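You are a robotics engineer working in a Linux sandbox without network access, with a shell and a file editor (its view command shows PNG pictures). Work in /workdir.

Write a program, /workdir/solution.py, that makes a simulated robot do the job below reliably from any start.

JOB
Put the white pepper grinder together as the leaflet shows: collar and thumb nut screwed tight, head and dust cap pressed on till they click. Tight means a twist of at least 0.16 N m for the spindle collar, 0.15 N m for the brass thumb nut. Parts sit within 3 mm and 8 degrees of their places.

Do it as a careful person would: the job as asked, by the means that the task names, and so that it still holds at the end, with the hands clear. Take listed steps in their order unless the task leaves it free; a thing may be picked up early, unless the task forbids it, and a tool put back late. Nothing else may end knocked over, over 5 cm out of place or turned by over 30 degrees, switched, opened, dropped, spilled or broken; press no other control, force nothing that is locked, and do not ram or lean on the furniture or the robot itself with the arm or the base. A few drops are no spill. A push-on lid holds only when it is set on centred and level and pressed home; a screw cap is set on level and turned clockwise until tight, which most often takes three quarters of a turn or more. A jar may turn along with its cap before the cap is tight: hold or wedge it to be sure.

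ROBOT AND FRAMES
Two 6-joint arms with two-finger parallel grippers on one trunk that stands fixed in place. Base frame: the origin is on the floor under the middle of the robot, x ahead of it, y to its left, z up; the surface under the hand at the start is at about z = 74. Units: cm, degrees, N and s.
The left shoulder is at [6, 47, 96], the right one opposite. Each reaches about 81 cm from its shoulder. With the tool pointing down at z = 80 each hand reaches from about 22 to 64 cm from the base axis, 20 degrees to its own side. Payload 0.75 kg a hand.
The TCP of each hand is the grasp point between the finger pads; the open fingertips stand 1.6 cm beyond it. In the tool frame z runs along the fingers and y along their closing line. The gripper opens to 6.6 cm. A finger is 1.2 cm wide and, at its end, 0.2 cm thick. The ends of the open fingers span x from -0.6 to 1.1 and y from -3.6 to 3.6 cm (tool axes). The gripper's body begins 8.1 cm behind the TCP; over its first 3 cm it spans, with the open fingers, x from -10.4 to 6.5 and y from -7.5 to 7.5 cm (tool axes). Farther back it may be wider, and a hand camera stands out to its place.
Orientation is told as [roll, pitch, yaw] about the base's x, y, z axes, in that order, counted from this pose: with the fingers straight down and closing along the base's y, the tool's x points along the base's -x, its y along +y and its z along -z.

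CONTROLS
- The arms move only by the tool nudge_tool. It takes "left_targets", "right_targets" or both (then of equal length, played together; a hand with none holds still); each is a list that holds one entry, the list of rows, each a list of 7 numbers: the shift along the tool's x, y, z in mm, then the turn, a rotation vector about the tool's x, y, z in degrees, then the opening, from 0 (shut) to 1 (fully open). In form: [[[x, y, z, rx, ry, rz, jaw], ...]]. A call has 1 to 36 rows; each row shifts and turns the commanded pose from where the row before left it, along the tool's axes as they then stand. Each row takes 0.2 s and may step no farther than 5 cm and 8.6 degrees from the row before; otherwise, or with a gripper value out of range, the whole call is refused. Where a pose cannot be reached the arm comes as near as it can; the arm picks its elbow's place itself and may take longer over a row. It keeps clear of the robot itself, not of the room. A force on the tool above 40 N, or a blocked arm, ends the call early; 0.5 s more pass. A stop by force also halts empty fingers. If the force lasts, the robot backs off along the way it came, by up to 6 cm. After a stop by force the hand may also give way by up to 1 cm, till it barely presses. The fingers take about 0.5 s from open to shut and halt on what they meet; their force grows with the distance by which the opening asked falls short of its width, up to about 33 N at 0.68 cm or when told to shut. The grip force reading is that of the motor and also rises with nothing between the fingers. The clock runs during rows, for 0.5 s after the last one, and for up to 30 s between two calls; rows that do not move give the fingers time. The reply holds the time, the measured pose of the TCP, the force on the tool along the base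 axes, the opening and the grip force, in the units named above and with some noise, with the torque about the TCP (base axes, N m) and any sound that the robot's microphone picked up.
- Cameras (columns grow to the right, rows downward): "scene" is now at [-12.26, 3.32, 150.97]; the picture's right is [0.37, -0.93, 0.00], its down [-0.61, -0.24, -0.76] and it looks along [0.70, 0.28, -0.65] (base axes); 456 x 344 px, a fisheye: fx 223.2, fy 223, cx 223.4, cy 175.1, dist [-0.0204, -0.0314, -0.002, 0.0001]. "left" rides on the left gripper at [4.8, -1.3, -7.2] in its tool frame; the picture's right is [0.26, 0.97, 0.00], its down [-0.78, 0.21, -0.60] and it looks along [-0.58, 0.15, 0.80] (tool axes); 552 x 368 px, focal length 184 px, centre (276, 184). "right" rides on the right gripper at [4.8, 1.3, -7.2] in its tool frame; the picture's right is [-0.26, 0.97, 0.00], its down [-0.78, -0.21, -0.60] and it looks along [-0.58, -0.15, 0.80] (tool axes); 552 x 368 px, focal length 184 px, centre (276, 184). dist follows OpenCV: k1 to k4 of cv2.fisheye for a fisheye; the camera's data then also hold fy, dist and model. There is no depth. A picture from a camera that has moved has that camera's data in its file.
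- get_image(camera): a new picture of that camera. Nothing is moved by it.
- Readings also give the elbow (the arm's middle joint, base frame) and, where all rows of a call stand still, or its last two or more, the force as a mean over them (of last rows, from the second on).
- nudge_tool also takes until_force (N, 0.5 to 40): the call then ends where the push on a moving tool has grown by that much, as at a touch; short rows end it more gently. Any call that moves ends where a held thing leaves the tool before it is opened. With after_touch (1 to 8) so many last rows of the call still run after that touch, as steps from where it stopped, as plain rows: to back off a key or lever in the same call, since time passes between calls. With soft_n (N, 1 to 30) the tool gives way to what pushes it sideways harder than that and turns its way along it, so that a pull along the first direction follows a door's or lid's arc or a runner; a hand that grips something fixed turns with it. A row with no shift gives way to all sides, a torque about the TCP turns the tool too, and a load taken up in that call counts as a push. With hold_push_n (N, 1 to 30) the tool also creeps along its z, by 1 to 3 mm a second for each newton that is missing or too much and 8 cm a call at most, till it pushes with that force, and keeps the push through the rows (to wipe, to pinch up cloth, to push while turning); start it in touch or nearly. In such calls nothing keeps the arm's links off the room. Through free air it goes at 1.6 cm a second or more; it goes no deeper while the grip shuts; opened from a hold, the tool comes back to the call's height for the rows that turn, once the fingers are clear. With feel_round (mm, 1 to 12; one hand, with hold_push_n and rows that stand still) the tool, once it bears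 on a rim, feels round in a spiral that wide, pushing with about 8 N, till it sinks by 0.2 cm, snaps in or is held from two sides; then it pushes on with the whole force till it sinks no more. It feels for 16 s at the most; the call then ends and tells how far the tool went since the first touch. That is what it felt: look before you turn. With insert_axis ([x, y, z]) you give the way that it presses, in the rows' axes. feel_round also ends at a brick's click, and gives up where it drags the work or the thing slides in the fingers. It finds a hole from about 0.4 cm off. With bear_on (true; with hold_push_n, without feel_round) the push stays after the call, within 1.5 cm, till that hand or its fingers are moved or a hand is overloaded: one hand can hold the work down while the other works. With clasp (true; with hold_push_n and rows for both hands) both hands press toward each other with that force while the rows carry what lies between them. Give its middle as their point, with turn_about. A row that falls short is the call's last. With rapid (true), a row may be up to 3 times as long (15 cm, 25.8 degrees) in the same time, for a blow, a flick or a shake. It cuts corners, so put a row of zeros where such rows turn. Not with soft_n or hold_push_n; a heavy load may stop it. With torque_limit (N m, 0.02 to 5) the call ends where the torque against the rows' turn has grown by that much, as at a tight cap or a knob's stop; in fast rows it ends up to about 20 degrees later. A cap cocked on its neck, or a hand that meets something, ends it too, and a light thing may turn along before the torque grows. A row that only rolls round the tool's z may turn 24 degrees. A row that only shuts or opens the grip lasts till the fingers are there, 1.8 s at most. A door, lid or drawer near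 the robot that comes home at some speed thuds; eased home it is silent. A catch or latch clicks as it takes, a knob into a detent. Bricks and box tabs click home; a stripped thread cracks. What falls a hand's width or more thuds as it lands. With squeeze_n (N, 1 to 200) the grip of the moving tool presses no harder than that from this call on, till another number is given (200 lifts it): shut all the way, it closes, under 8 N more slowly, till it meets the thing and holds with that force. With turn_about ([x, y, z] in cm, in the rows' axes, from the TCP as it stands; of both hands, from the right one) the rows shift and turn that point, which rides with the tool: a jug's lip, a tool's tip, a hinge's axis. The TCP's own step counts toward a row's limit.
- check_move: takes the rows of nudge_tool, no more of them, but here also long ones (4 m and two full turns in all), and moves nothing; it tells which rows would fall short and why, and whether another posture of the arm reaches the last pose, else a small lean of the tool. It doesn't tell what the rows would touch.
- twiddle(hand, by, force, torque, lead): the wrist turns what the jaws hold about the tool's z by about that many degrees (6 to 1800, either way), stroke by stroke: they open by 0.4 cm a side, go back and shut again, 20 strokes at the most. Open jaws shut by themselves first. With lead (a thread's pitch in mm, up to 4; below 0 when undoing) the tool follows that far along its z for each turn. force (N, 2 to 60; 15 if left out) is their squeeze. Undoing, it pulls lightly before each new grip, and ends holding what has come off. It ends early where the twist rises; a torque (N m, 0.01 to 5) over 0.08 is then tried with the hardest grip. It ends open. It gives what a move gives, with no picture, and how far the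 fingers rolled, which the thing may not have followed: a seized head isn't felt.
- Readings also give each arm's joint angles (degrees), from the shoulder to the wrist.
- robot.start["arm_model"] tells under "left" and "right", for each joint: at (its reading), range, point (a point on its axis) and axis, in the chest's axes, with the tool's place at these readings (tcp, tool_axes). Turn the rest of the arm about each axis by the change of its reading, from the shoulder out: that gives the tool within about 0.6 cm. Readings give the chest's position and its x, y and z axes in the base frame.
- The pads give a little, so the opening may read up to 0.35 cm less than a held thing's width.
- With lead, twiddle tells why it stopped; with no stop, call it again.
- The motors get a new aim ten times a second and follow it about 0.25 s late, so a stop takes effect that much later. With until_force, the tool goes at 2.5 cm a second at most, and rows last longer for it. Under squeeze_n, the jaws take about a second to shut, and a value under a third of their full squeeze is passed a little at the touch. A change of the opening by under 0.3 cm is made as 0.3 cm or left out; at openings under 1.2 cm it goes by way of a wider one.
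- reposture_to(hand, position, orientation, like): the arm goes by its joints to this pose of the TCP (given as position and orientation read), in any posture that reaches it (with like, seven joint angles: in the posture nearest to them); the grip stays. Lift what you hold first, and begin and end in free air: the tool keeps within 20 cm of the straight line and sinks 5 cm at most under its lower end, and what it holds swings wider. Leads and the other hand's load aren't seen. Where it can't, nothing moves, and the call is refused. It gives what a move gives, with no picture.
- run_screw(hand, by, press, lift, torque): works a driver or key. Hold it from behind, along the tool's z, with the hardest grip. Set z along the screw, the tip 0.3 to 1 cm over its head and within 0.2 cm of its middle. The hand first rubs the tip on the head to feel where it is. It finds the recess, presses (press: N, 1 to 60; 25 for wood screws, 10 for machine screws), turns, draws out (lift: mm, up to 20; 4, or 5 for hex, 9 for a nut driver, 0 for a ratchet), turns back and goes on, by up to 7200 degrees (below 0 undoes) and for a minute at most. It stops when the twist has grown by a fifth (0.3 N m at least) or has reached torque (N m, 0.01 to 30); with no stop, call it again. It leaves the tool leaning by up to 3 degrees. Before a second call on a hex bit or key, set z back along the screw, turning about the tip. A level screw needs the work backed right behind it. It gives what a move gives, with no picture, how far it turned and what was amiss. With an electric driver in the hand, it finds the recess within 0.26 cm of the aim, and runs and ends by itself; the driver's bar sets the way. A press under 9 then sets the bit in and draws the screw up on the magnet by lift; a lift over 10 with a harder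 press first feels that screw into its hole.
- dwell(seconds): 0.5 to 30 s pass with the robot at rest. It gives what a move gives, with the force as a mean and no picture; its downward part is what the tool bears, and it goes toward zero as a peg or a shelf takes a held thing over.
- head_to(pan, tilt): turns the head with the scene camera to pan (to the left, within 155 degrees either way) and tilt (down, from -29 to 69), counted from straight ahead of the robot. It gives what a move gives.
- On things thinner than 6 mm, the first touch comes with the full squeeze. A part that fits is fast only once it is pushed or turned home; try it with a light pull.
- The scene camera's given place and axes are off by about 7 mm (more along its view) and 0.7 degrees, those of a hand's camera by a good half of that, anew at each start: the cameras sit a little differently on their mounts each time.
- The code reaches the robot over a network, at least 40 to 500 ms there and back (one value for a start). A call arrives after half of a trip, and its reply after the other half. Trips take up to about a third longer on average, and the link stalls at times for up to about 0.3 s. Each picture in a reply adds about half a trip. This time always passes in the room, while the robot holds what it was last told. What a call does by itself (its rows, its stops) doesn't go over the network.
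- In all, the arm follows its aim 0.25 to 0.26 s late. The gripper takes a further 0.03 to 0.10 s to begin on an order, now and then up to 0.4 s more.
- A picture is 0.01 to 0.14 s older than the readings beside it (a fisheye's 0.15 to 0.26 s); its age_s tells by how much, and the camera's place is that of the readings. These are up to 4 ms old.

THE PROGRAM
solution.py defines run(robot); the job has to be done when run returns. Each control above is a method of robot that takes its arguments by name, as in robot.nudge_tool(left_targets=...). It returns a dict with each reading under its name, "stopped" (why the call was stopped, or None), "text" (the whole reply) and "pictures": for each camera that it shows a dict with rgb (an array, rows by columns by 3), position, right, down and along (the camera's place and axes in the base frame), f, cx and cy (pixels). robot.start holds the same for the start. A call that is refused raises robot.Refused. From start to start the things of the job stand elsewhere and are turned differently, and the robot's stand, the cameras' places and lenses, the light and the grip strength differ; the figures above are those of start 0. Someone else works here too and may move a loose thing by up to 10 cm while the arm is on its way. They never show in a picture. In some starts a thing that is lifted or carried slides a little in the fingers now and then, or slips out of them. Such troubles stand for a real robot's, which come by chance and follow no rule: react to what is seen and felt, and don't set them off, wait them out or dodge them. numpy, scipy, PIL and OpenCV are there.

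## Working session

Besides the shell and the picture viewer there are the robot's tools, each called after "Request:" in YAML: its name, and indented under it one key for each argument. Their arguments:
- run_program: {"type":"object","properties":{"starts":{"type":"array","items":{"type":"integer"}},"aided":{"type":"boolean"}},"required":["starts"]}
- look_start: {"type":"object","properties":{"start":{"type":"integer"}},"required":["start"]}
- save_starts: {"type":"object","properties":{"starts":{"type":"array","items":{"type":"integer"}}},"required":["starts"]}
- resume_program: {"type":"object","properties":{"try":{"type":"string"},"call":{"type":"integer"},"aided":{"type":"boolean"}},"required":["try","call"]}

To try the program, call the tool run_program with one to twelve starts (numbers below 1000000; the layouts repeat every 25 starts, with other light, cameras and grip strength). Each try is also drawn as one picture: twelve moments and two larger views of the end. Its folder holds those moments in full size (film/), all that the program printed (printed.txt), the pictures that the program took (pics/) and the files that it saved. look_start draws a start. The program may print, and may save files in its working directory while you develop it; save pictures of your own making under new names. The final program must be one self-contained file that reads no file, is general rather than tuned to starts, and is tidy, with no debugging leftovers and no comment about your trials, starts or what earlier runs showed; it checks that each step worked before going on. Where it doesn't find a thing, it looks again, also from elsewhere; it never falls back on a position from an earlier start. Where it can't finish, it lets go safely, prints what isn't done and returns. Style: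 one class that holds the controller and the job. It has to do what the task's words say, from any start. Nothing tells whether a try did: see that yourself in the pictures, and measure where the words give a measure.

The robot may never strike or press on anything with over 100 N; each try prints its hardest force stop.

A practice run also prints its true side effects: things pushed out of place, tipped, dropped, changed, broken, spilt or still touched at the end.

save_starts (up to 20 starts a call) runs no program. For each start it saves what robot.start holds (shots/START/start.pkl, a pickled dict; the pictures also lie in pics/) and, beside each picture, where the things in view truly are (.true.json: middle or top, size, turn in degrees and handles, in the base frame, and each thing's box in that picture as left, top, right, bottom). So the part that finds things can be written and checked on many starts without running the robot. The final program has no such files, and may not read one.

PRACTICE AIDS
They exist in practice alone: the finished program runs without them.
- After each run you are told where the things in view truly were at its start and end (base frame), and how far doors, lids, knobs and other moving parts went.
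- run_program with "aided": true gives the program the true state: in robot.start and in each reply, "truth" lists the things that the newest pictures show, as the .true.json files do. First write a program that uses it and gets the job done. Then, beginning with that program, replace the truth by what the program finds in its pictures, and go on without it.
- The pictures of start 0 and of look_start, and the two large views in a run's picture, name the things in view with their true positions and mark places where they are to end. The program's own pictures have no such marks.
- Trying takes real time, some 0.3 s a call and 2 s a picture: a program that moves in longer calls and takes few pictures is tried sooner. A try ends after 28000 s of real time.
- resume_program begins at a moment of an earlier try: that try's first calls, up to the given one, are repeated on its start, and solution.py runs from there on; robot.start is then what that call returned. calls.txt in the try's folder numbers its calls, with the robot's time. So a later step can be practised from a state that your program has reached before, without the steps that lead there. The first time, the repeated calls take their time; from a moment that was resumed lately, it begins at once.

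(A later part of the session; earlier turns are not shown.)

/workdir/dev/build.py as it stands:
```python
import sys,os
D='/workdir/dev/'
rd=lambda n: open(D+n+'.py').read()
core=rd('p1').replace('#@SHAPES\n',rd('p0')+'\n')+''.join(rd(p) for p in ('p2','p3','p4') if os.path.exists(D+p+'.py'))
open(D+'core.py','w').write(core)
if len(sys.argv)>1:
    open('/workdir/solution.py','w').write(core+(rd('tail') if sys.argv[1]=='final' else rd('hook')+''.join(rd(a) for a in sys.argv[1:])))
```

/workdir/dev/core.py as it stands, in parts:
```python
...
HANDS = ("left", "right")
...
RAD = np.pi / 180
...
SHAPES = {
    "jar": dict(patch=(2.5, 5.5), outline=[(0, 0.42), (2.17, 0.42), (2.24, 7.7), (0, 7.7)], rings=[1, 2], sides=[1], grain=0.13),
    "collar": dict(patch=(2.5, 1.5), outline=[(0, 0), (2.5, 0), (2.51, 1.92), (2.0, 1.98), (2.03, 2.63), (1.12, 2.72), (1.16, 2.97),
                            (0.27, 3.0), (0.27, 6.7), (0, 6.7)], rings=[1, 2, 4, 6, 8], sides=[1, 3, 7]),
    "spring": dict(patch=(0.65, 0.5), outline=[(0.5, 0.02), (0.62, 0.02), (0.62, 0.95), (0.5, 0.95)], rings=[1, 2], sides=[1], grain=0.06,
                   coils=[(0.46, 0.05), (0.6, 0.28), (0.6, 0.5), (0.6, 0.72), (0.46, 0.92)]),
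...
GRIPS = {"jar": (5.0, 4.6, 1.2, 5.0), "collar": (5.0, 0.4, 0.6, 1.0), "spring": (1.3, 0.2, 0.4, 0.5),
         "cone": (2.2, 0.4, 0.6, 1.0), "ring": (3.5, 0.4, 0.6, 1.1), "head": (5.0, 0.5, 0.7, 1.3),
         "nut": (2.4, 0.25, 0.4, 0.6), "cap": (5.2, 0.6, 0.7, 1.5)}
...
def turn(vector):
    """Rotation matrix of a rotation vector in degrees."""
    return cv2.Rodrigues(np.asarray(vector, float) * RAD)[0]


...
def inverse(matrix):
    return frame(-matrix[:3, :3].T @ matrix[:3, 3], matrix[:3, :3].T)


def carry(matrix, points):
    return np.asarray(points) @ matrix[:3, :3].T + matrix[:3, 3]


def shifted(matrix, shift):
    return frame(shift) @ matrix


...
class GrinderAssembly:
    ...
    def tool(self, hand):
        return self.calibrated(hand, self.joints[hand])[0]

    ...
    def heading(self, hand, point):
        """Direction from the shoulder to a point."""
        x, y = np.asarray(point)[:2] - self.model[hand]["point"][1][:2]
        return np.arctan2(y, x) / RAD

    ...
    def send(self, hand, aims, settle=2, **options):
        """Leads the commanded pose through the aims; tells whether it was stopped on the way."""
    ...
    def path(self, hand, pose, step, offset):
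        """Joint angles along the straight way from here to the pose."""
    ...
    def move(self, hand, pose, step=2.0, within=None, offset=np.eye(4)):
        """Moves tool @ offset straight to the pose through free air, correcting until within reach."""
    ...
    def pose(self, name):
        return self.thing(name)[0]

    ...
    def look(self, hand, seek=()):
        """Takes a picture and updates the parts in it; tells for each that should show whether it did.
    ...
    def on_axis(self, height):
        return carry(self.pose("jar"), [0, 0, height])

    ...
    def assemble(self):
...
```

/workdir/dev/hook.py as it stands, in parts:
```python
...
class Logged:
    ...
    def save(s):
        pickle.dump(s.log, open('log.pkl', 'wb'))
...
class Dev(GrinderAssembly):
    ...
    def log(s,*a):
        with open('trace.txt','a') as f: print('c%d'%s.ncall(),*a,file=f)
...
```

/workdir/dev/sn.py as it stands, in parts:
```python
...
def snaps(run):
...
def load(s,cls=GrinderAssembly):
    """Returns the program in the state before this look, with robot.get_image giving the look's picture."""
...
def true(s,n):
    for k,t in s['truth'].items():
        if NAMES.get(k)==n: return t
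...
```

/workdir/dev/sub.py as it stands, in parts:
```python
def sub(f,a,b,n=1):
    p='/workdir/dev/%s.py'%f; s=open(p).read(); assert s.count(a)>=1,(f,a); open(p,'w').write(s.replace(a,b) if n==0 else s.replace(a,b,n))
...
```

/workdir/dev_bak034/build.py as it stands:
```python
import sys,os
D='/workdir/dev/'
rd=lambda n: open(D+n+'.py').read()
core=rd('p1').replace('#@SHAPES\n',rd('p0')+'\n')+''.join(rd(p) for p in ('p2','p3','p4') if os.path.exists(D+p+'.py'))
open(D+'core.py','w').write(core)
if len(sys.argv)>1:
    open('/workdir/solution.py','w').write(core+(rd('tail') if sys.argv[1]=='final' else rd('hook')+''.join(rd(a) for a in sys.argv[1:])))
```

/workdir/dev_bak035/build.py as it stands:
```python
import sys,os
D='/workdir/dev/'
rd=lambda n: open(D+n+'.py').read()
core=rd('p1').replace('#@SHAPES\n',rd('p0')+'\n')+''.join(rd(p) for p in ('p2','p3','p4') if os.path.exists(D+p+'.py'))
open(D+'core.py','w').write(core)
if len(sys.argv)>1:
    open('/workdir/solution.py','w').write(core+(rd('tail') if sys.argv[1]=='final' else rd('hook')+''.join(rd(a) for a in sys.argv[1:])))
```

```bash
cd /workdir && cat dev/sn.py dev/gal.py dev/sub.py; cat dev/x31.py
```

```text
from off import *
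import glob
cv2.setNumThreads(1)
_g=None
def snaps(run):
    run='/workdir/runs/'+run
    if os.path.exists(run+'/snaps.pkl'):
        for v,s in enumerate(pickle.load(open(run+'/snaps.pkl','rb'))): s['v']=v; s['run']=run; yield s
        return
    f=open(run+'/snaps.bin','rb')
    try:
        while 1: s=pickle.load(f); s['run']=run; yield s
    except EOFError: pass
def load(s,cls=GrinderAssembly):
    """Returns the program in the state before this look, with robot.get_image giving the look's picture."""
    global _g
    f=Fake()
    if _g is None:
        f.start=pickle.load(open('/workdir/runs/030_start131/log.pkl','rb'))[0][2]; _g=GrinderAssembly(f).__dict__
    g=cls.__new__(cls); g.__dict__.update(pickle.loads(pickle.dumps({k:v for k,v in _g.items() if k not in('robot','solid')}))); g.solid=_g['solid']
    g.__dict__.update(pickle.loads(s['state'])); g.robot=f
    rgb=cv2.imdecode(s['png'],1) if 'png' in s else cv2.imread(s['file'])[...,::-1]
    f.next={'pictures':{s['hand']:dict(s['shot'],rgb=rgb)}}
    return g
def true(s,n):
    for k,t in s['truth'].items():
        if NAMES.get(k)==n: return t
def crop(g,v,n,pose=None,r=None,size=200,edges=True):
    pose=g.pose(n) if pose is None else pose; cam=inverse(g.camera(v['hand'])[0]); c=carry(cam,waist(n,pose)); u=project(v,c)[0]
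    r=r or (SHAPES[n]['patch'][0]*1.5+.6+(n=='collar')*2.5); sc=size/2/(r*v['f']/c[2])
    M=np.array([[-sc,0,size/2+sc*u[0]],[0,-sc,size/2+sc*u[1]]]); im=cv2.warpAffine(np.clip(v['rgb']*1.2,0,255).astype('u1')[...,::-1],M,(size,size),flags=cv2.INTER_CUBIC)
    if edges:
        X,_=g.edges(v,n,pose)
        if len(X):
            for p in project(v,carry(cam@pose,X))[0]@M[:,:2].T+M[:,2]:
                if 0<=p.min() and p.max()<size-1: im[int(p[1]+.5),int(p[0]+.5)]=(0,255,255)
    return im
from sn import *
RUNS=['032_start150','033_start154','033_start157','033_start161']
def galleries():
    out=[]
    for r in RUNS:
        S=[s for s in snaps(r) if s['tag']]
        for i in range(0,len(S),8):
            G=S[i:i+8]; n=G[0]['tag']; t=true(G[-1],n); g=load(G[-1]); P=g.pose(n)
            ok=np.linalg.norm(waist(n,P)[:2]-t['centre'][:2])<(1.5 if n!='collar' or t['tilt']<10 else 0) and abs(np.arccos(P[2,2])/RAD-t['tilt'])<15
            out.append(dict(run=r,name=n,snaps=G,tilt=t['tilt'],ok=ok,centre=np.array(t['centre']),yaw=np.arctan2(P[1,2],P[0,2])/RAD))
    return out
def sub(f,a,b,n=1):
    p='/workdir/dev/%s.py'%f; s=open(p).read(); assert s.count(a)>=1,(f,a); open(p,'w').write(s.replace(a,b) if n==0 else s.replace(a,b,n))
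def cut(f,a,b,new):
    p='/workdir/dev/%s.py'%f; s=open(p).read(); i=s.index(a); j=s.index(b,i) if b else len(s); open(p,'w').write(s[:i]+new+s[j:])
class X(Dev):
    forced=None
    def choose_grip(s,h,n):
        return (s.heading(h,s.pose(n)[:3,3]) if abs(s.pose(n)[2,2])>.7 else s.yaw, s.forced) if s.forced is not None else super().choose_grip(h,n)
    def lose(s,n,place):
        P=s.pose(n); t=np.arccos(P[2,2])/RAD; t=min((0,180)+TILTS[n],key=lambda a:abs(a-t)); yaw=np.arctan2(P[1,2],P[0,2])/RAD
        tr=s.true(n); s.log('released',n,'tilt %.0f'%(np.arccos(P[2,2])/RAD),tr)
        s.assume(n,resting(n,[*place[:2],TABLE],t,yaw),[.25,.25,.02,.1,.1,0] if t in(0,180) else [.1,.25,.25,4,4,0])
    def discover(s,v,n): return super().discover(v,n) if n not in s.known() else True
    def look(s,h,seek=()):
        f=super().look(h,seek); return {**f,**{n:True for n in f if n in s.parent and s.fallen(n)}}
    def gallery(s,h,n):
        s.tag=n; p=waist(n,s.pose(n)); s.opening[h]=FULL_OPENING
        for sw,lean,up in ((0,20,6),(-70,8,6),(70,8,6),(160,0,8),(-160,0,8),(0,20,10)):
            T=leaning(p+[0,0,up+1],s.heading(h,p)+sw,lean)
            if abs(sw)>100: s.swing(h,leaning(p+[0,0,up+1],s.heading(h,p)+sw/2,lean)); s.roll(h,-sw/2,step=20)
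            else: s.swing(h,T)
            s.look(h)
        s.overview(h,p); s.look(h); s.overview(h,p+[6,6*SIDE[h],0]); s.look(h)
        s.log('state',n,'tilt %.0f'%(np.arccos(s.pose(n)[2,2])/RAD),waist(n,s.pose(n)),s.true(n)); s.tag=None
    def flip(s,h,n,spot):
        s.forced=46; ok=s.take(h,n); s.forced=None; assert ok
        s.transport(h,n,spot); s.yaw=yaw_and_lean(s.tool(h))[0]
        s.move(h,leaning(spot+[0,0,SHAPES[n]['patch'][0]+2.4],s.yaw,-38),offset=frame(carry(inverse(s.tool(h)),waist(n,s.pose(n)))))
        s.touch_down(h,n); s.lose(n,waist(n,s.pose(n))); s.set_opening(h,s.open_for(n)); s.move(h,shifted(s.tool(h),[0,0,9]),step=.8)
    def demo(s,n):
        s.log('=== DEMO',n); home=s.pose(n)[:3,3]; h=s.fetch(n); spot=s.free_spot(h,n)
        s.put_down(h,n,spot); s.gallery(h,n)
        s.flip(h,n,spot); s.gallery(h,n)
        if n not in('collar','spring'): s.flip(h,n,spot); s.gallery(h,n)
        for i in range(3):
            if not s.fallen(n): break
            assert s.take(h,n); s.put_down(h,n,spot)
            if s.fallen(n) and i==0: s.gallery(h,n)
        s.fetch(n); s.transport(h,n,home); s.bring(h,n,home+[0,0,.1],step=.4); s.assume(n,frame(home),[.3,.3,.02,.1,.1,0]); s.set_opening(h,s.open_for(n)); s.rise(h)
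        s.note('%s:%s'%(n,s.true(n)[1]))
def run(robot):
    r = Logged(robot); g = X(r)
    try:
        g.survey(); g.place_jar()
        for n in ('cone','ring','nut','cap','head','spring','collar'):
            try: g.demo(n)
            except (Trouble,AssertionError) as e:
                print(n,'failed',repr(e),g.ncall()); g.forced=None
                for h in HANDS:
                    if g.held(h): g.lose(g.held(h),g.pose(g.held(h))[:3,3])
                    g.attempt(g.clear_hand,h)
    finally:
        r.log=[(n,k,{a:b for a,b in o.items() if a!='pictures'} if i>40 else o) for i,(n,k,o) in enumerate(r.log)]; r.save()
        print(*getattr(g,'notes',[]))
```

```bash
cd /workdir && cat > /tmp/sp.py <<'E'
from sn import *
import core, sys, copy
from multiprocessing import Pool
N='spring'
def seq(run):
    out=[]
    for s in snaps(run):
        d=pickle.loads(s['state'])
        if d['parent'].get(N) in HANDS:
            if s['by2']=='sink': break
            out.append(s)
        elif out: break
    return out
ORIG=copy.deepcopy(SHAPES[N])
VARS={'orig':{},
 'r605':dict(outline=[(0.5, 0.02), (0.605, 0.02), (0.605, 0.95), (0.5, 0.95)]),
 'r59':dict(outline=[(0.5, 0.02), (0.59, 0.02), (0.59, 0.95), (0.5, 0.95)]),
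 'r57':dict(outline=[(0.5, 0.02), (0.57, 0.02), (0.57, 0.95), (0.5, 0.95)]),
 'h85':dict(outline=[(0.5, 0.02), (0.62, 0.02), (0.62, 0.85), (0.5, 0.85)]),
 'barrel':dict(outline=[(0.42, 0.02), (0.54, 0.02),(0.62,.22),(0.62,.75), (0.54, 0.95), (0.42, 0.95)],rings=[1,4],sides=[2]),
}
def job(run):
    S=seq(run); deltas=[]; after=None; SHAPES[N].update(ORIG)
    for s in S:
        g=load(s); deltas.append(0 if after is None else g.cov-after); g.look(s['hand']); after=g.cov.copy()
    res={}
    for k,v in VARS.items():
        SHAPES[N].update(ORIG); SHAPES[N].update(v); st=None
        for s,d in zip(S,deltas):
            g=load(s)
            if st: g.state,g.cov=st[0],st[1]+d
            g.look(s['hand']); st=g.state,g.cov
        t,j=true(S[-1],N),true(S[-1],'jar'); P=g.pose(N)
        tr=np.array(t['centre'])-[*j['centre'][:2],74]; est=carry(inverse(g.pose('jar')),carry(P,[0,0,.49]))
        R=turn([0,0,-g.heading('left',g.on_axis(0))]); res[k]=np.r_[R@(tr-est),(R@P[:3,2])[:2]/RAD,t['tilt']]
    return res
runs=['034_start%d'%i for i in range(175,187)]
with Pool(2) as p: R=p.map(job,runs)
for k in VARS:
    A=np.array([r[k] for r in R]); print(k,A.mean(0),A.std(0))
print(np.array([r['orig'] for r in R]))
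E
cd dev && time PYTHONPATH=$PYTHONPATH:/workdir/dev python /tmp/sp.py
```

```text
orig [-0.19 -0.07  0.1   0.17  0.    5.5 ] [0.1  0.07 0.11 0.31 0.2  1.12]
r605 [-0.16 -0.07  0.08 -0.07  0.01  5.5 ] [0.09 0.07 0.09 1.26 0.2  1.12]
r59 [-0.1  -0.07  0.03 -0.36  0.04  5.5 ] [0.1  0.07 0.09 1.49 0.22 1.12]
r57 [-0.09 -0.06 -0.07 -1.22 -0.17  5.5 ] [0.13 0.07 0.14 2.3  0.38 1.12]
h85 [-0.17 -0.03 -0.11 -0.6  -0.41  5.5 ] [0.15 0.07 0.17 7.38 0.51 1.12]
barrel [ 0.02 -0.06  0.04 -3.96 -0.01  5.5 ] [0.17 0.08 0.21 3.71 0.51 1.12]
[[-0.35  0.01  0.05 -0.08  0.29  6.  ]
 [-0.24 -0.12  0.28 -0.31 -0.08  6.  ]
 [-0.16 -0.06  0.    0.3  -0.08  4.  ]
 [-0.17 -0.07  0.13  0.66  0.42  8.  ]
 [-0.36 -0.21  0.29 -0.39 -0.24  4.  ]
 [-0.12 -0.14  0.04 -0.12 -0.01  5.  ]
 [-0.18 -0.02 -0.02  0.33 -0.16  6.  ]
 [-0.12 -0.11  0.1   0.39  0.2   6.  ]
 [-0.22 -0.05  0.09  0.36  0.06  6.  ]
 [ 0.05 -0.13 -0.06  0.38 -0.15  5.  ]
 [-0.2   0.09  0.09  0.31  0.04  4.  ]
 [-0.22 -0.09  0.23  0.22 -0.23  6.  ]]
real	4m59.210s
user	8m56.398s
sys	0m25.551s
```

```bash
cd /workdir && cat > /tmp/sp2.py <<'E'
from sn import *
import core, sys, copy
def seq(run,N):
    out=[]
    for s in snaps(run):
        d=pickle.loads(s['state'])
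        if d['parent'].get(N) in HANDS:
            if s['by2']=='sink' or (out and out[-1]['by2']=='align' and s['call']-out[-1]['call']>1 and 0): break
            out.append(s)
        elif out: break
    return out
for N in ('spring','cone','nut'):
  A=[]
  for run in ['034_start%d'%i for i in range(175,187)]:
    S=[s for s in seq(run,N) if s['by2']=='align']
    if not S: continue
    s=S[-1]; g=load(s); h=g.parent[N]; t,j=true(s,N),true(s,'jar'); R=turn([0,0,-g.heading(h,g.on_axis(0))]); row=[]
    H=np.max(SHAPES[N]['outline'],axis=0)[1]/2
    for zero in (0,1):
        if zero: g.state[g.slots[N]]=0
        P=g.pose(N); tr=np.array(t['centre'])-[*j['centre'][:2],74]; est=carry(inverse(g.pose('jar')),carry(P,[0,0,H])); row+=list(R@(tr-est))
    A.append(row+[t['tilt']])
  A=np.array(A); print(N); print(A); print(A.mean(0),A.std(0))
print(t)
E
cd dev && time PYTHONPATH=$PYTHONPATH:/workdir/dev python /tmp/sp2.py
```

```text
spring
[[-0.34  0.01  0.07 -0.26  0.05 -0.1   6.  ]
 [-0.23 -0.12  0.31 -0.08 -0.1   0.11  6.  ]
 [-0.16 -0.06  0.03 -0.22 -0.05 -0.06  4.  ]
 [-0.17 -0.07  0.16 -0.01 -0.01  0.08  8.  ]
 [-0.36 -0.21  0.32  0.01 -0.16  0.06  4.  ]
 [-0.12 -0.15  0.06 -0.04 -0.14 -0.08  5.  ]
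 [-0.17 -0.02  0.   -0.11  0.01 -0.06  6.  ]
 [-0.11 -0.11  0.13  0.04 -0.07  0.    6.  ]
 [-0.22 -0.05  0.12 -0.08 -0.02  0.05  6.  ]
 [ 0.05 -0.13 -0.03 -0.05 -0.11 -0.01  5.  ]
 [-0.2   0.09  0.11 -0.19  0.1   0.05  4.  ]
 [-0.22 -0.09  0.25 -0.11 -0.04  0.28  6.  ]]
[-0.19 -0.08  0.13 -0.09 -0.05  0.03  5.5 ] [0.1  0.08 0.11 0.09 0.07 0.1  1.12]
cone
[[-0.07 -0.   -0.03 -0.02 -0.   -0.16  2.  ]
 [-0.08 -0.08 -0.1   0.05 -0.09  0.04  0.  ]
 [-0.02 -0.04 -0.13 -0.05 -0.05 -0.07  0.  ]
 [ 0.05 -0.05 -0.05  0.07 -0.05  0.    0.  ]
 [-0.06 -0.13 -0.12  0.07 -0.13 -0.17  1.  ]
 [-0.02 -0.09 -0.08 -0.02 -0.1  -0.02  1.  ]
 [ 0.04  0.04 -0.17  0.03  0.04 -0.21  1.  ]
 [-0.02 -0.01 -0.14 -0.14 -0.02 -0.16  1.  ]
 [-0.02  0.07 -0.09  0.02  0.07 -0.04  0.  ]
 [ 0.1  -0.07 -0.13  0.16 -0.06 -0.07  1.  ]
 [-0.03 -0.02 -0.04 -0.01 -0.01  0.02  0.  ]
 [ 0.09  0.    0.04  0.02  0.    0.11  0.  ]]
[-0.   -0.03 -0.08  0.02 -0.03 -0.06  0.58] [0.06 0.05 0.06 0.07 0.06 0.09 0.64]
nut
[[ 0.08  0.02  0.06  0.01  0.02  0.09  2.  ]
 [-0.13  0.02 -0.06 -0.13  0.02 -0.05  2.  ]
 [-0.21  0.06  0.   -0.17  0.05  0.01  1.  ]
 [-0.06 -0.07 -0.02 -0.03 -0.07  0.04  1.  ]
 [-0.11  0.04  0.05 -0.06  0.04  0.02  1.  ]
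 [-0.07 -0.11 -0.03 -0.03 -0.11  0.07  1.  ]
 [-0.07 -0.14  0.02 -0.09 -0.15 -0.03  1.  ]
 [-0.07 -0.11 -0.01 -0.05 -0.11 -0.02  3.  ]
 [ 0.04 -0.08  0.12  0.   -0.08  0.08  1.  ]
 [-0.06  0.02  0.12 -0.01  0.01 -0.14  1.  ]
 [-0.1   0.09 -0.   -0.02  0.07 -0.01  1.  ]
 [-0.22 -0.05 -0.1  -0.21 -0.06 -0.13  2.  ]]
[-0.08 -0.03  0.01 -0.07 -0.03 -0.01  1.42] [0.08 0.07 0.06 0.07 0.07 0.07 0.64]
{'name': 'brass thumb nut', 'centre': [34.7, -1.3, 90.1], 'size': [2.4, 2.4, 1.5], 'yaw': 137.0, 'tilt': 2, 'foot_top_z': [89.3, 90.9]}
real	0m7.585s
user	0m3.003s
sys	0m1.146s
```

```bash
cd /workdir && for s in 179 186; do awk '/FIT nut/,/aligned nut/' runs/034_start$s/trace.txt | cut -c1-220; echo; done
```

```text
c363 === FIT nut
c363 grip ('right', 'nut') [ 0.5 20. ]
c364 look left v110 head 0.70/0/0.52 collar 0.65/0/0.35 jar 0.39/1/0.00
c364 grip ('right', 'nut') [ 0.5 20. ]
c364 grip ('right', 'nut') [ 0.5 20. ]
c366 look right v111 nut 0.70/1/0.70 cap 0.83/1/0.87
c366 grip ('right', 'nut') [ 0.5 20. ]
c368 look right v112 nut 0.73/0/0.70 cap 0.79/1/0.87
c370 look right v113 nut 0.72/0/0.63 cap 0.78/1/0.83
c372 look right v114 nut 0.59/1/0.50 cap 0.55/0/0.51
c373 take right nut True 2.29 33.4 [ 55.5  -33.26  74.41] (array([ 55.5, -33.1,  74.4]), 0)
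c376 EVENT nudge_tool ['right_targets'] ['stopped in row 15 (right hand): the held thing left the tool; the commanded pose is now the measured one'] [-0.9, 0.2, 1.0] [2.5, 1.7, 1.2]
c376 TROUBLE in fit ('nut',)
c384 === FIT nut
c386 spot nut 0.46 [ 48.63 -22.22  74.4 ] (array([ 48.6, -22. ,  74.4]), 0)
c386 look right v115 collar 0.62/0/0.59 cap 0.81/0/0.80 nut 0.74/0/0.00
c386 grip ('right', 'nut') [105.16  20.  ]
c389 look left v116 head 0.68/0/0.51 collar 0.68/1/0.40 jar 0.41/1/0.00
c389 grip ('right', 'nut') [105.16  20.  ]
c397 inspect right nut True views 3 tilt 0 yaw -43 [ 48.56 -22.25  75.  ] clar [0.4  0.6  0.48] merits [15.2  2.1  2.7  2.9  2.6  2.8  2.7  2.4  2.   2.4  2.5  2.6  2.3  8.1] TRUE (array([ 48.6, -22. ,  74.4]), 0, 132.0,
c397 grip ('right', 'nut') [105.17  20.  ]
c397 grip ('right', 'nut') [105.17  20.  ]
c399 look right v118 nut 0.77/0/0.82 cap 0.85/0/0.84 head 0.70/1/0.23
c399 grip ('right', 'nut') [105.14  20.  ]
c401 look right v119 nut 0.76/0/0.83 cap 0.81/0/0.84 head 0.41/1/0.32
c403 look right v120 nut 0.72/1/0.80 cap 0.81/1/0.79 head 0.67/0/0.43
c405 look right v121 nut 0.65/1/0.70 cap 0.73/2/0.76 !collar 0.50/1/0.17 head 0.71/0/0.55 jar 0.73/2/0.00
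c406 take right nut True 2.2 32.8 [ 48.83 -22.23  74.41] (array([ 48.8, -21.9,  74.4]), 0)
c412 look left v122 head 0.56/3/0.43 collar 0.63/0/0.44 jar 0.41/2/0.00
c414 look right v123 nut 0.65/0/0.61 cone 0.80/0/0.75 head 0.57/7/0.79 collar 0.58/0/0.52 cap 0.83/0/0.86 jar 0.16/1/0.00
c416 look left v124 head 0.66/2/0.54 collar 0.64/1/0.50 nut 0.46/0/0.41 jar 0.40/1/0.00
c417 look right v125 nut 0.66/0/0.51 cone 0.87/0/0.81 head 0.61/4/0.78 collar 0.56/2/0.58 !jar 0.06/1/0.00
c418 look left v126 head 0.68/1/0.53 collar 0.61/1/0.45 nut 0.46/1/0.40 jar 0.44/0/0.00
c421 look right v127 nut 0.66/0/0.55 cone 0.53/0/0.46 head 0.60/4/0.73 collar 0.58/1/0.68 !jar 0.06/1/0.00
c422 look left v128 head 0.66/1/0.55 collar 0.60/1/0.46 nut 0.34/0/0.45 jar 0.41/1/0.00
c422 aligned nut [-0.01 -0.03 15.39] (array([-0.1, -0.1, 15.4]), 1, 'jar', array([33.5,  1. , 74. ]), 0)

c391 === FIT nut
c391 grip ('right', 'nut') [-2.96 20.  ]
c392 look left v124 head 0.71/0/0.57 collar 0.61/1/0.43 jar 0.56/1/0.00
c392 grip ('right', 'nut') [-2.96 20.  ]
c392 grip ('right', 'nut') [-2.96 20.  ]
c394 look right v125 nut 0.65/0/0.72 cap 0.79/1/0.88
c394 grip ('right', 'nut') [-2.95 20.  ]
c396 look right v126 nut 0.67/0/0.71 cap 0.77/1/0.88
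c398 look right v127 nut 0.71/0/0.72 cap 0.76/1/0.87
c403 look right v128 nut 0.56/1/0.51 cap 0.83/1/0.88
c404 take right nut True 2.3 33.2 [ 56.63 -21.21  74.39] (array([ 57. , -21.5,  74.5]), 0)
c406 EVENT nudge_tool ['right_targets'] ['stopped in row 6 (right hand): the held thing left the tool; the commanded pose is now the measured one'] [0.2, -0.3, 0.1] [-3.0, -2.2, -0.8]
c406 TROUBLE in fit ('nut',)
c414 === FIT nut
c416 spot nut 0.35 [ 54.23 -19.48  74.4 ] (array([ 54.4, -19.8,  74.4]), 0)
c416 look right v129 cap 0.82/1/0.81 nut 0.64/0/0.00
c416 grip ('right', 'nut') [29.71 20.  ]
c419 look left v130 head 0.69/1/0.57 collar 0.61/1/0.39 jar 0.49/1/0.00
c419 grip ('right', 'nut') [29.71 20.  ]
c427 inspect right nut True views 3 tilt 0 yaw -51 [ 54.18 -19.5   75.  ] clar [0.43 0.53 0.41] merits [14.4  2.3  2.6  3.5  2.9  3.2  2.7  2.2  1.7  2.3  2.6  2.8  2.7  8.8] TRUE (array([ 54.4, -19.8,  74.4]), 0, 115.0,
c427 grip ('right', 'nut') [29.72 20.  ]
c427 grip ('right', 'nut') [29.72 20.  ]
c429 look right v132 nut 0.62/0/0.65 cap 0.74/0/0.80
c429 grip ('right', 'nut') [29.72 20.  ]
c431 look right v133 nut 0.65/0/0.69 cap 0.59/0/0.74
c433 look right v134 nut 0.67/0/0.64 cap 0.59/1/0.65
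c436 look right v135 nut 0.51/0/0.52 cap 0.46/2/0.60
c437 take right nut True 2.34 33.0 [ 54.17 -19.5   74.4 ] (array([ 54.4, -19.8,  74.4]), 0)
c443 look left v136 head 0.69/2/0.56 collar 0.65/1/0.50 jar 0.52/3/0.00
c445 look right v137 nut 0.55/0/0.54 cone 0.77/1/0.73 head 0.52/9/0.77 collar 0.49/0/0.51 cap 0.74/1/0.75 jar 0.20/1/0.00
c447 look left v138 head 0.72/1/0.57 collar 0.66/0/0.46 nut 0.56/1/0.43 jar 0.53/2/0.00
c448 look right v139 nut 0.54/0/0.53 cone 0.77/1/0.83 head 0.55/6/0.76 collar 0.48/1/0.55
c449 look left v140 head 0.73/0/0.55 collar 0.66/0/0.43 nut 0.54/0/0.45 jar 0.47/1/0.00
c451 look right v141 nut 0.52/1/0.50 cone 0.62/1/0.50 head 0.53/5/0.69 collar 0.57/1/0.66 !jar 0.10/1/0.00
c452 look left v142 head 0.71/0/0.52 collar 0.70/0/0.47 nut 0.51/1/0.45 jar 0.51/1/0.00
c452 aligned nut [ 0.08  0.02 15.42] (array([ 0. , -0.2, 15.3]), 2, 'jar', array([34.7, -1.1, 74. ]), 0)
```

```bash
cd /workdir && cat > /tmp/e.py <<'E'
from sub import sub,cut
sub('p0','outline=[(0.5, 0.02), (0.62, 0.02), (0.62, 0.95), (0.5, 0.95)]','outline=[(0.5, 0.02), (0.59, 0.02), (0.59, 0.95), (0.5, 0.95)]')
E
PYTHONPATH=$PYTHONPATH:/workdir/dev python /tmp/e.py
cat > dev/x35.py <<'E'
import zlib
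class X(Dev):
    """Drops parts on purpose."""
    def plan(s):
        seed=zlib.crc32(np.asarray(s.robot.start['pictures']['left']['rgb']).tobytes()); s.rng=np.random.default_rng(seed)
        names=list(s.rng.choice(list(SHAPES),NDROP,replace=False,p=PROB))
        s.drops={str(n):str(s.rng.choice(list('AB') if n=='jar' else PHASES)) for n in names}; print(s.drops); s.phase=None
    def transport(s,h,n,goal):
        s.phase='T0'
        try: super().transport(h,n,goal)
        finally: s.phase=None
    def bring(s,h,n,foot,yaw=None,step=1.5,within=None):
        by=sys._getframe(1).f_code.co_name; s.cutat=None; want=s.drops.get(n)
        if want=='A' and by=='transport' and yaw is not None: s.cutat=s.rng.uniform(.05,.4)
        if want=='B' and by=='transport' and yaw is not None: s.cutat=s.rng.uniform(.4,.95)
        if want=='C' and by=='set_on' and yaw is None: s.cutat=s.rng.uniform(.3,.95)
        if want=='D' and by=='align': s.cutat=s.rng.uniform(.3,.95)
        if s.cutat: del s.drops[n]; s.dropping=(h,n,want)
        super().bring(h,n,foot,yaw,step,within)
    def follow(s,h,path,learn=True,**o):
        if getattr(s,'cutat',None):
            k=max(1,int(len(path)*s.cutat)); s.cutat=None; _,n,ph=s.dropping
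            super().follow(h,path[:k],False,settle=0); at=s.pose(n)[:3,3]
            s.opening[h]=min(6.6,GRIPS[n][0]+.8); s.check_grip=lambda h:None
            super().follow(h,path[k:k+1] or path[-1:],False,settle=2)
            if n!='jar' or 1: s.move(h,shifted(s.tool(h),[0,0,0 if ph in'CD' else 5 if n in('collar','jar') else 2.]),step=1.5)
            del s.check_grip; s.opening[h]=0; s.log('DROP',n,ph,at)
            s.send(h,[],settle=4)
            return False
        return super().follow(h,path,learn,**o)
def run(robot):
    r = Logged(robot); g = X(r); g.plan()
    try: g.assemble()
    finally:
        r.log=[(n,k,{a:b for a,b in o.items() if a!='pictures'} if i>40 else o) for i,(n,k,o) in enumerate(r.log)]; r.save()
        print(*getattr(g,'notes',[]))
NDROP=3; PHASES=list('AAABBCD'); PROB=np.array([1,1,1,1,1,1,2,1])/9
E
python dev/build.py x35 && python -c "import solution" && echo ok
```

```text
ok
```

Request:
run_program:
  starts: [200,201,202,203,204,205,206,207,208,209,210,211]
  aided: true

```text
start 200: the program ran to its end; ended at 1470 s after 715 calls; force stops 0; side effects: grinder nut is still touched; grinder nut was dropped, not set down; picture: runs/035_start200/film.png
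truly, at the start (base frame, cm): white pepper jar middle [47.6, -5.7, 78.8], turned 24.0 degrees; coil spring middle [54.1, 26.9, 74.9], turned 74.0 degrees; ring burr middle [59.4, 16.5, 75.5], turned 74.0 degrees; spindle collar middle [51.7, 18.7, 77.7], turned 74.0 degrees; grinder head middle [54.3, -23.6, 76.2], turned 105.0 degrees; dust cap middle [62.5, -21.4, 75.9], turned 105.0 degrees
truly, at the end (base frame, cm): white pepper jar middle [33.3, 0.8, 78.8], turned 40.0 degrees; cone burr middle [33.3, 0.7, 87.3], turned 20.0 degrees; spindle collar middle [33.3, 0.8, 85.7], turned 34.0 degrees; grinder head middle [33.3, 0.8, 86.2], turned 124.0 degrees; dust cap middle [46.7, -6.3, 75.9], turned 151.0 degrees; purple tray middle [47.1, -13.4, 74.7], turned -43.0 degrees; teal tray middle [56.7, 21.5, 74.7], turned -106.0 degrees
{'nut': 'B', 'jar': 'B', 'spring': 'A'}
the jar has slipped out of the hand
  at c30
the spring has slipped out of the hand
  at c193
the nut has slipped out of the hand
  at c456
the nut has slipped out of the hand
  at c498
the nut is not on the grinder
  at c521
the nut has slipped out of the hand
  at c570
the nut is not on the grinder
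  at c707
Not done: nut, cap
collar:0.28 head:snap23

start 201: the program ran to its end; ended at 1359 s after 573 calls; force stops 0; side effects: none; picture: runs/035_start201/film.png
truly, at the start (base frame, cm): white pepper jar middle [52.8, 5.3, 78.8], turned -92.0 degrees; coil spring middle [52.2, 25.5, 74.9], turned 89.0 degrees; cone burr middle [60.2, 25.3, 75.2], turned 89.0 degrees; ring burr middle [60.0, 16.8, 75.5], turned 89.0 degrees; spindle collar middle [52.0, 17.0, 77.7], turned 89.0 degrees; grinder head middle [51.5, -21.2, 76.2], turned 89.0 degrees; brass thumb nut middle [55.4, -29.8, 75.1], turned 89.0 degrees; dust cap middle [60.0, -21.4, 75.9], turned 89.0 degrees; teal tray middle [56.1, 20.9, 74.7], turned -91.0 degrees; purple tray middle [55.5, -25.3, 74.7], turned -91.0 degrees
truly, at the end (base frame, cm): white pepper jar middle [30.9, 4.2, 76.5], turned -161.0 degrees; coil spring middle [52.2, 25.5, 74.9], turned 89.0 degrees; cone burr middle [60.2, 25.3, 75.2], turned 89.0 degrees; ring burr middle [60.0, 16.8, 75.5], turned 89.0 degrees; spindle collar middle [34.6, -4.3, 77.3], turned 52.0 degrees; grinder head middle [51.5, -21.2, 76.2], turned 89.0 degrees; brass thumb nut middle [55.4, -29.8, 75.1], turned 89.0 degrees; dust cap middle [60.0, -21.4, 75.9], turned 89.0 degrees; teal tray middle [56.1, 20.9, 74.7], turned -91.0 degrees; purple tray middle [55.5, -25.3, 74.7], turned -91.0 degrees
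{'nut': 'A', 'head': 'C', 'jar': 'A'}
the jar has slipped out of the hand
  at c29
the collar is not on the grinder
  at c105
the jar is not where it was
  at c241
the jar cannot be picked up
  at c367
the jar cannot be picked up
  at c470
the jar is not seen standing
  at c568
Not done: collar, spring, cone, ring, head, nut, cap

start 202: the program ran to its end; ended at 1442 s after 691 calls; force stops 0; side effects: none; picture: runs/035_start202/film.png
truly, at the start (base frame, cm): white pepper jar middle [53.7, 13.4, 78.8], turned 86.0 degrees; cone burr middle [63.2, 36.7, 75.2], turned 62.0 degrees; ring burr middle [59.3, 29.2, 75.5], turned 62.0 degrees; spindle collar middle [52.2, 32.9, 77.7], turned 62.0 degrees; grinder head middle [51.8, -10.0, 76.2], turned 81.0 degrees; brass thumb nut middle [54.4, -19.1, 75.1], turned 81.0 degrees; dust cap middle [60.2, -11.4, 75.9], turned 81.0 degrees; purple tray middle [55.1, -14.6, 74.7], turned -99.0 degrees; teal tray middle [57.6, 34.6, 74.7], turned -118.0 degrees
truly, at the end (base frame, cm): white pepper jar middle [33.2, -0.3, 78.8], turned 61.0 degrees; spindle collar middle [33.2, -0.3, 85.7], turned 4.0 degrees; grinder head middle [33.2, -0.3, 86.1], turned 115.0 degrees; dust cap middle [33.2, -0.3, 88.5], turned 108.0 degrees; purple tray middle [55.1, -14.6, 74.7], turned -99.0 degrees; teal tray middle [57.6, 34.6, 74.7], turned -118.0 degrees; leaflet middle [83.0, 8.5, 87.3], turned -90.0 degrees
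{'cone': 'C', 'jar': 'A', 'nut': 'C'}
the jar has slipped out of the hand
  at c35
the cone has slipped out of the hand
  at c254
the nut has slipped out of the hand
  at c408
the nut has slipped out of the hand
  at c447
The grinder is assembled.
collar:0.35 head:snap22 nut:0.28 cap:snap10

start 203: the program ran to its end; ended at 1355 s after 616 calls; force stops 0; side effects: none; picture: runs/035_start203/film.png
truly, at the start (base frame, cm): white pepper jar middle [50.1, 9.2, 78.8], turned 85.0 degrees; cone burr middle [61.9, 36.1, 75.2], turned 72.0 degrees; ring burr middle [59.3, 28.0, 75.5], turned 72.0 degrees; spindle collar middle [51.7, 30.4, 77.7], turned 72.0 degrees; grinder head middle [50.5, -12.4, 76.2], turned 88.0 degrees; brass thumb nut middle [54.1, -21.0, 75.1], turned 88.0 degrees; dust cap middle [58.9, -12.7, 75.9], turned 88.0 degrees; purple tray middle [54.3, -16.5, 74.7], turned -92.0 degrees; teal tray middle [56.7, 33.0, 74.7], turned -108.0 degrees
truly, at the end (base frame, cm): white pepper jar middle [33.5, 0.4, 78.8], turned 64.0 degrees; spindle collar middle [33.5, 0.4, 85.7], turned -54.0 degrees; grinder head middle [33.5, 0.4, 86.1], turned 116.0 degrees; dust cap middle [33.5, 0.4, 88.5], turned 115.0 degrees; purple tray middle [54.3, -16.5, 74.7], turned -92.0 degrees; teal tray middle [56.7, 33.0, 74.7], turned -108.0 degrees; leaflet middle [81.1, 8.7, 87.3], turned -90.0 degrees
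{'head': 'D', 'nut': 'D', 'collar': 'B'}
the collar has slipped out of the hand
  at c63
the head has slipped out of the hand
  at c358
the nut has slipped out of the hand
  at c415
The grinder is assembled.
collar:0.30 head:snap24 nut:0.30 cap:snap6

start 204: the program ran to its end; ended at 864 s after 396 calls; force stops 0; side effects: none; picture: runs/035_start204/film.png
truly, at the start (base frame, cm): white pepper jar middle [54.6, -4.8, 78.8], turned 180.0 degrees; coil spring middle [51.2, 23.6, 74.9], turned 92.0 degrees; cone burr middle [59.2, 23.9, 75.2], turned 92.0 degrees; ring burr middle [59.5, 15.4, 75.5], turned 92.0 degrees; spindle collar middle [51.5, 15.1, 77.7], turned 92.0 degrees; grinder head middle [50.0, -25.4, 76.2], turned 101.0 degrees; brass thumb nut middle [55.5, -33.1, 75.1], turned 101.0 degrees; dust cap middle [58.4, -23.9, 75.9], turned 101.0 degrees; purple tray middle [54.7, -28.6, 74.7], turned -79.0 degrees; teal tray middle [55.4, 19.2, 74.7], turned -88.0 degrees
truly, at the end (base frame, cm): white pepper jar middle [32.6, 0.8, 78.8], turned -160.0 degrees; coil spring middle [32.6, 0.8, 86.0], turned 54.0 degrees; cone burr middle [39.3, -3.5, 75.0], turned 10.0 degrees; spindle collar middle [32.6, 0.8, 85.7], turned 58.0 degrees; grinder head middle [50.0, -25.4, 76.2], turned 101.0 degrees; brass thumb nut middle [55.5, -33.1, 75.1], turned 101.0 degrees; dust cap middle [58.4, -23.9, 75.9], turned 101.0 degrees; teal tray middle [55.4, 19.2, 74.7], turned -88.0 degrees; purple tray middle [54.7, -28.6, 74.7], turned -79.0 degrees; leaflet middle [79.1, -14.2, 87.3], turned -91.0 degrees
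{'collar': 'C', 'jar': 'B', 'cone': 'D'}
the jar has slipped out of the hand
  at c29
the collar has slipped out of the hand
  at c86
the cone has slipped out of the hand
  at c279
the cone is not on the grinder
  at c302
the right arm is blocked
  at c355
the right arm is blocked
  at c370
the right arm is blocked
  at c386
Not done: cone, ring, head, nut, cap
collar:0.28

start 205: the program ran to its end; ended at 1733 s after 692 calls; force stops 0; side effects: none; picture: runs/035_start205/film.png
truly, at the start (base frame, cm): white pepper jar middle [48.8, 2.8, 78.8], turned 168.0 degrees; coil spring middle [52.2, 29.0, 74.9], turned 89.0 degrees; cone burr middle [60.2, 28.9, 75.2], turned 89.0 degrees; ring burr middle [60.1, 20.4, 75.5], turned 89.0 degrees; spindle collar middle [52.1, 20.5, 77.7], turned 89.0 degrees; grinder head middle [52.2, -23.0, 76.2], turned 103.0 degrees; brass thumb nut middle [57.9, -30.4, 75.1], turned 103.0 degrees; dust cap middle [60.4, -21.1, 75.9], turned 103.0 degrees; teal tray middle [56.1, 24.4, 74.7], turned -91.0 degrees; purple tray middle [56.9, -26.0, 74.7], turned -77.0 degrees
truly, at the end (base frame, cm): white pepper jar middle [33.7, -1.3, 78.8], turned 148.0 degrees; spindle collar middle [33.7, -1.3, 85.7], turned 58.0 degrees; grinder head middle [33.7, -1.3, 86.1], turned 131.0 degrees; dust cap middle [33.7, -1.4, 88.6], turned 136.0 degrees; teal tray middle [56.1, 24.4, 74.7], turned -91.0 degrees; purple tray middle [56.9, -26.0, 74.7], turned -77.0 degrees; leaflet middle [80.2, -2.4, 87.3], turned -90.0 degrees
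{'nut': 'A', 'cone': 'B', 'spring': 'B'}
the spring has slipped out of the hand
  at c194
the cone has slipped out of the hand
  at c285
the nut has slipped out of the hand
  at c447
The grinder is assembled.
collar:0.28 head:snap22 nut:0.28 cap:snap9

start 206: the program ran to its end; ended at 1521 s after 698 calls; force stops 0; side effects: none; picture: runs/035_start206/film.png
truly, at the start (base frame, cm): white pepper jar middle [49.6, 8.9, 78.8], turned -19.0 degrees; coil spring middle [52.2, 36.1, 74.9], turned 85.0 degrees; cone burr middle [60.2, 35.4, 75.2], turned 85.0 degrees; ring burr middle [59.4, 27.0, 75.5], turned 85.0 degrees; spindle collar middle [51.5, 27.6, 77.7], turned 85.0 degrees; grinder head middle [51.8, -13.6, 76.2], turned 95.0 degrees; brass thumb nut middle [56.5, -21.7, 75.1], turned 95.0 degrees; dust cap middle [60.2, -12.8, 75.9], turned 95.0 degrees; purple tray middle [56.1, -17.2, 74.7], turned -85.0 degrees; teal tray middle [55.8, 31.3, 74.7], turned -95.0 degrees
truly, at the end (base frame, cm): white pepper jar middle [34.0, -0.3, 78.8], turned -35.0 degrees; spindle collar middle [34.0, -0.3, 85.7], turned 50.0 degrees; grinder head middle [34.0, -0.3, 86.1], turned 120.0 degrees; dust cap middle [34.0, -0.3, 88.5], turned 124.0 degrees; purple tray middle [56.1, -17.2, 74.7], turned -85.0 degrees; teal tray middle [55.8, 31.3, 74.7], turned -95.0 degrees; leaflet middle [80.8, -1.5, 87.3], turned -93.0 degrees
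{'cone': 'B', 'jar': 'B', 'nut': 'B'}
the jar has slipped out of the hand
  at c35
the cone has slipped out of the hand
  at c261
the nut has slipped out of the hand
  at c439
The grinder is assembled.
collar:0.31 head:snap16 nut:0.08 nut:0.30 cap:snap10

start 207: the program ran to its end; ended at 1490 s after 633 calls; force stops 0; side effects: none; picture: runs/035_start207/film.png
truly, at the start (base frame, cm): white pepper jar middle [55.7, 3.5, 78.8], turned 169.0 degrees; coil spring middle [53.7, 29.6, 74.9], turned 76.0 degrees; ring burr middle [59.3, 19.3, 75.5], turned 76.0 degrees; spindle collar middle [51.5, 21.3, 77.7], turned 76.0 degrees; grinder head middle [50.3, -22.7, 76.2], turned 91.0 degrees; dust cap middle [58.8, -22.6, 75.9], turned 91.0 degrees; purple tray middle [54.3, -26.7, 74.7], turned -89.0 degrees
truly, at the end (base frame, cm): white pepper jar middle [34.3, -0.5, 78.8], turned 150.0 degrees; spindle collar middle [34.3, -0.5, 85.7], turned 45.0 degrees; grinder head middle [34.3, -0.5, 86.1], turned 120.0 degrees; dust cap middle [34.3, -0.5, 88.5], turned 123.0 degrees; purple tray middle [54.3, -26.7, 74.7], turned -89.0 degrees; teal tray middle [56.4, 24.2, 74.7], turned -104.0 degrees; leaflet middle [81.3, -6.0, 87.3], turned -88.0 degrees
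{'spring': 'C', 'nut': 'D', 'ring': 'D'}
the spring has slipped out of the hand
  at c213
the ring has slipped out of the hand
  at c337
the nut has slipped out of the hand
  at c438
The grinder is assembled.
collar:0.35 head:snap24 nut:0.28 cap:snap15

start 208: the program ran to its end; ended at 1522 s after 670 calls; force stops 0; side effects: none; picture: runs/035_start208/film.png
truly, at the start (base frame, cm): white pepper jar middle [57.3, -2.9, 78.8], turned -79.0 degrees; coil spring middle [52.7, 35.3, 74.9], turned 76.0 degrees; cone burr middle [60.5, 33.4, 75.2], turned 76.0 degrees; ring burr middle [58.5, 25.1, 75.5], turned 76.0 degrees; spindle collar middle [50.7, 27.1, 77.7], turned 76.0 degrees; grinder head middle [50.6, -17.0, 76.2], turned 93.0 degrees; brass thumb nut middle [55.0, -25.2, 75.1], turned 93.0 degrees; dust cap middle [59.1, -16.5, 75.9], turned 93.0 degrees; teal tray middle [55.5, 30.0, 74.7], turned -104.0 degrees; purple tray middle [54.8, -20.7, 74.7], turned -87.0 degrees
truly, at the end (base frame, cm): white pepper jar middle [33.9, -0.5, 78.8], turned -61.0 degrees; spindle collar middle [33.9, -0.5, 85.7], turned 71.0 degrees; grinder head middle [33.9, -0.5, 86.1], turned 110.0 degrees; dust cap middle [34.0, -0.5, 88.6], turned 91.0 degrees; purple tray middle [54.8, -20.8, 74.7], turned -87.0 degrees; teal tray middle [55.5, 30.0, 74.7], turned -104.0 degrees; leaflet middle [81.7, 4.5, 87.3], turned -93.0 degrees
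{'cap': 'A', 'jar': 'B', 'head': 'A'}
the jar has slipped out of the hand
  at c35
the jar is not seen standing
  at c71
the head has slipped out of the hand
  at c343
the cap has slipped out of the hand
  at c598
The grinder is assembled.
collar:0.28 head:snap22 nut:0.30 cap:snap15

start 209: the program ran to its end; ended at 15251 s after 4025 calls; force stops 0; side effects: none; picture: runs/035_start209/film.png
truly, at the start (base frame, cm): white pepper jar middle [57.1, -0.7, 78.8], turned -96.0 degrees; cone burr middle [62.0, 36.8, 75.2], turned 65.0 degrees; ring burr middle [58.3, 29.1, 75.5], turned 65.0 degrees; spindle collar middle [51.1, 32.6, 77.7], turned 65.0 degrees; grinder head middle [52.0, -12.9, 76.2], turned 92.0 degrees; brass thumb nut middle [56.4, -21.2, 75.1], turned 92.0 degrees; dust cap middle [60.5, -12.5, 75.9], turned 92.0 degrees; teal tray middle [56.4, 34.5, 74.7], turned -115.0 degrees; purple tray middle [56.2, -16.7, 74.7], turned -88.0 degrees
truly, at the end (base frame, cm): white pepper jar middle [33.5, 0.6, 78.8], turned -69.0 degrees; coil spring middle [54.8, 40.3, 74.9], turned 65.0 degrees; cone burr middle [62.0, 36.8, 75.2], turned 65.0 degrees; ring burr middle [58.3, 29.1, 75.5], turned 65.0 degrees; spindle collar middle [48.9, 28.9, 78.4], turned 58.0 degrees; grinder head middle [52.0, -12.9, 76.2], turned 92.0 degrees; brass thumb nut middle [56.4, -21.2, 75.1], turned 92.0 degrees; dust cap middle [60.5, -12.5, 75.9], turned 92.0 degrees; purple tray middle [56.2, -16.7, 74.7], turned -88.0 degrees; teal tray middle [56.4, 34.5, 74.7], turned -115.0 degrees; leaflet middle [81.9, 6.2, 87.3], turned -88.0 degrees
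{'ring': 'A', 'collar': 'A', 'nut': 'A'}
the collar has slipped out of the hand
  at c83
the collar cannot be picked up
  at c1008
the collar cannot be picked up
  at c2012
the collar cannot be picked up
  at c3016
the collar cannot be picked up
  at c4020
Not done: collar, spring, cone, ring, head, nut, cap

start 210: the program ran to its end; ended at 1367 s after 646 calls; force stops 0; side effects: none; picture: runs/035_start210/film.png
truly, at the start (base frame, cm): white pepper jar middle [61.0, 8.2, 78.8], turned 67.0 degrees; coil spring middle [52.7, 36.4, 74.9], turned 82.0 degrees; cone burr middle [60.6, 35.3, 75.2], turned 82.0 degrees; ring burr middle [59.4, 26.9, 75.5], turned 82.0 degrees; spindle collar middle [51.5, 28.0, 77.7], turned 82.0 degrees; grinder head middle [52.3, -9.6, 76.2], turned 73.0 degrees; brass thumb nut middle [53.7, -18.9, 75.1], turned 73.0 degrees; dust cap middle [60.5, -12.1, 75.9], turned 73.0 degrees; purple tray middle [55.0, -14.6, 74.7], turned -107.0 degrees; teal tray middle [56.0, 31.4, 74.7], turned -98.0 degrees
truly, at the end (base frame, cm): white pepper jar middle [33.3, -0.9, 78.8], turned 39.0 degrees; spindle collar middle [33.3, -0.9, 85.7], turned 29.0 degrees; grinder head middle [33.3, -0.9, 86.1], turned 156.0 degrees; dust cap middle [33.3, -0.9, 88.5], turned 101.0 degrees; purple tray middle [55.0, -14.6, 74.7], turned -107.0 degrees; teal tray middle [56.0, 31.4, 74.7], turned -98.0 degrees; leaflet middle [81.3, 7.9, 87.3], turned -88.0 degrees
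{'head': 'A', 'cone': 'B', 'cap': 'A'}
the cone has slipped out of the hand
  at c216
the head has slipped out of the hand
  at c336
the cap has slipped out of the hand
  at c573
The grinder is assembled.
collar:0.28 head:snap21 nut:0.34 cap:snap6

start 211: the program ran to its end; ended at 1467 s after 714 calls; force stops 0; side effects: none; picture: runs/035_start211/film.png
truly, at the start (base frame, cm): white pepper jar middle [58.5, 12.7, 78.8], turned 124.0 degrees; coil spring middle [55.0, 38.8, 74.9], turned 68.0 degrees; cone burr middle [62.4, 35.8, 75.2], turned 68.0 degrees; ring burr middle [59.3, 27.9, 75.5], turned 68.0 degrees; spindle collar middle [51.8, 30.9, 77.7], turned 68.0 degrees; grinder head middle [52.0, -13.4, 76.2], turned 96.0 degrees; brass thumb nut middle [56.9, -21.5, 75.1], turned 96.0 degrees; dust cap middle [60.5, -12.6, 75.9], turned 96.0 degrees; purple tray middle [56.4, -17.0, 74.7], turned -84.0 degrees; teal tray middle [57.0, 33.1, 74.7], turned -112.0 degrees
truly, at the end (base frame, cm): white pepper jar middle [33.8, -0.5, 78.8], turned 98.0 degrees; spindle collar middle [33.8, -0.5, 85.7], turned 58.0 degrees; grinder head middle [33.8, -0.5, 86.1], turned 114.0 degrees; dust cap middle [33.8, -0.5, 88.6], turned 123.0 degrees; purple tray middle [56.4, -17.0, 74.7], turned -84.0 degrees; teal tray middle [57.0, 33.1, 74.7], turned -112.0 degrees; leaflet middle [82.3, 9.7, 87.3], turned -90.0 degrees
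{'jar': 'B', 'collar': 'B', 'nut': 'B'}
the jar has slipped out of the hand
  at c38
the collar has slipped out of the hand
  at c92
the nut has slipped out of the hand
  at c432
The grinder is assembled.
collar:0.28 head:snap19 nut:0.30 cap:snap18
```

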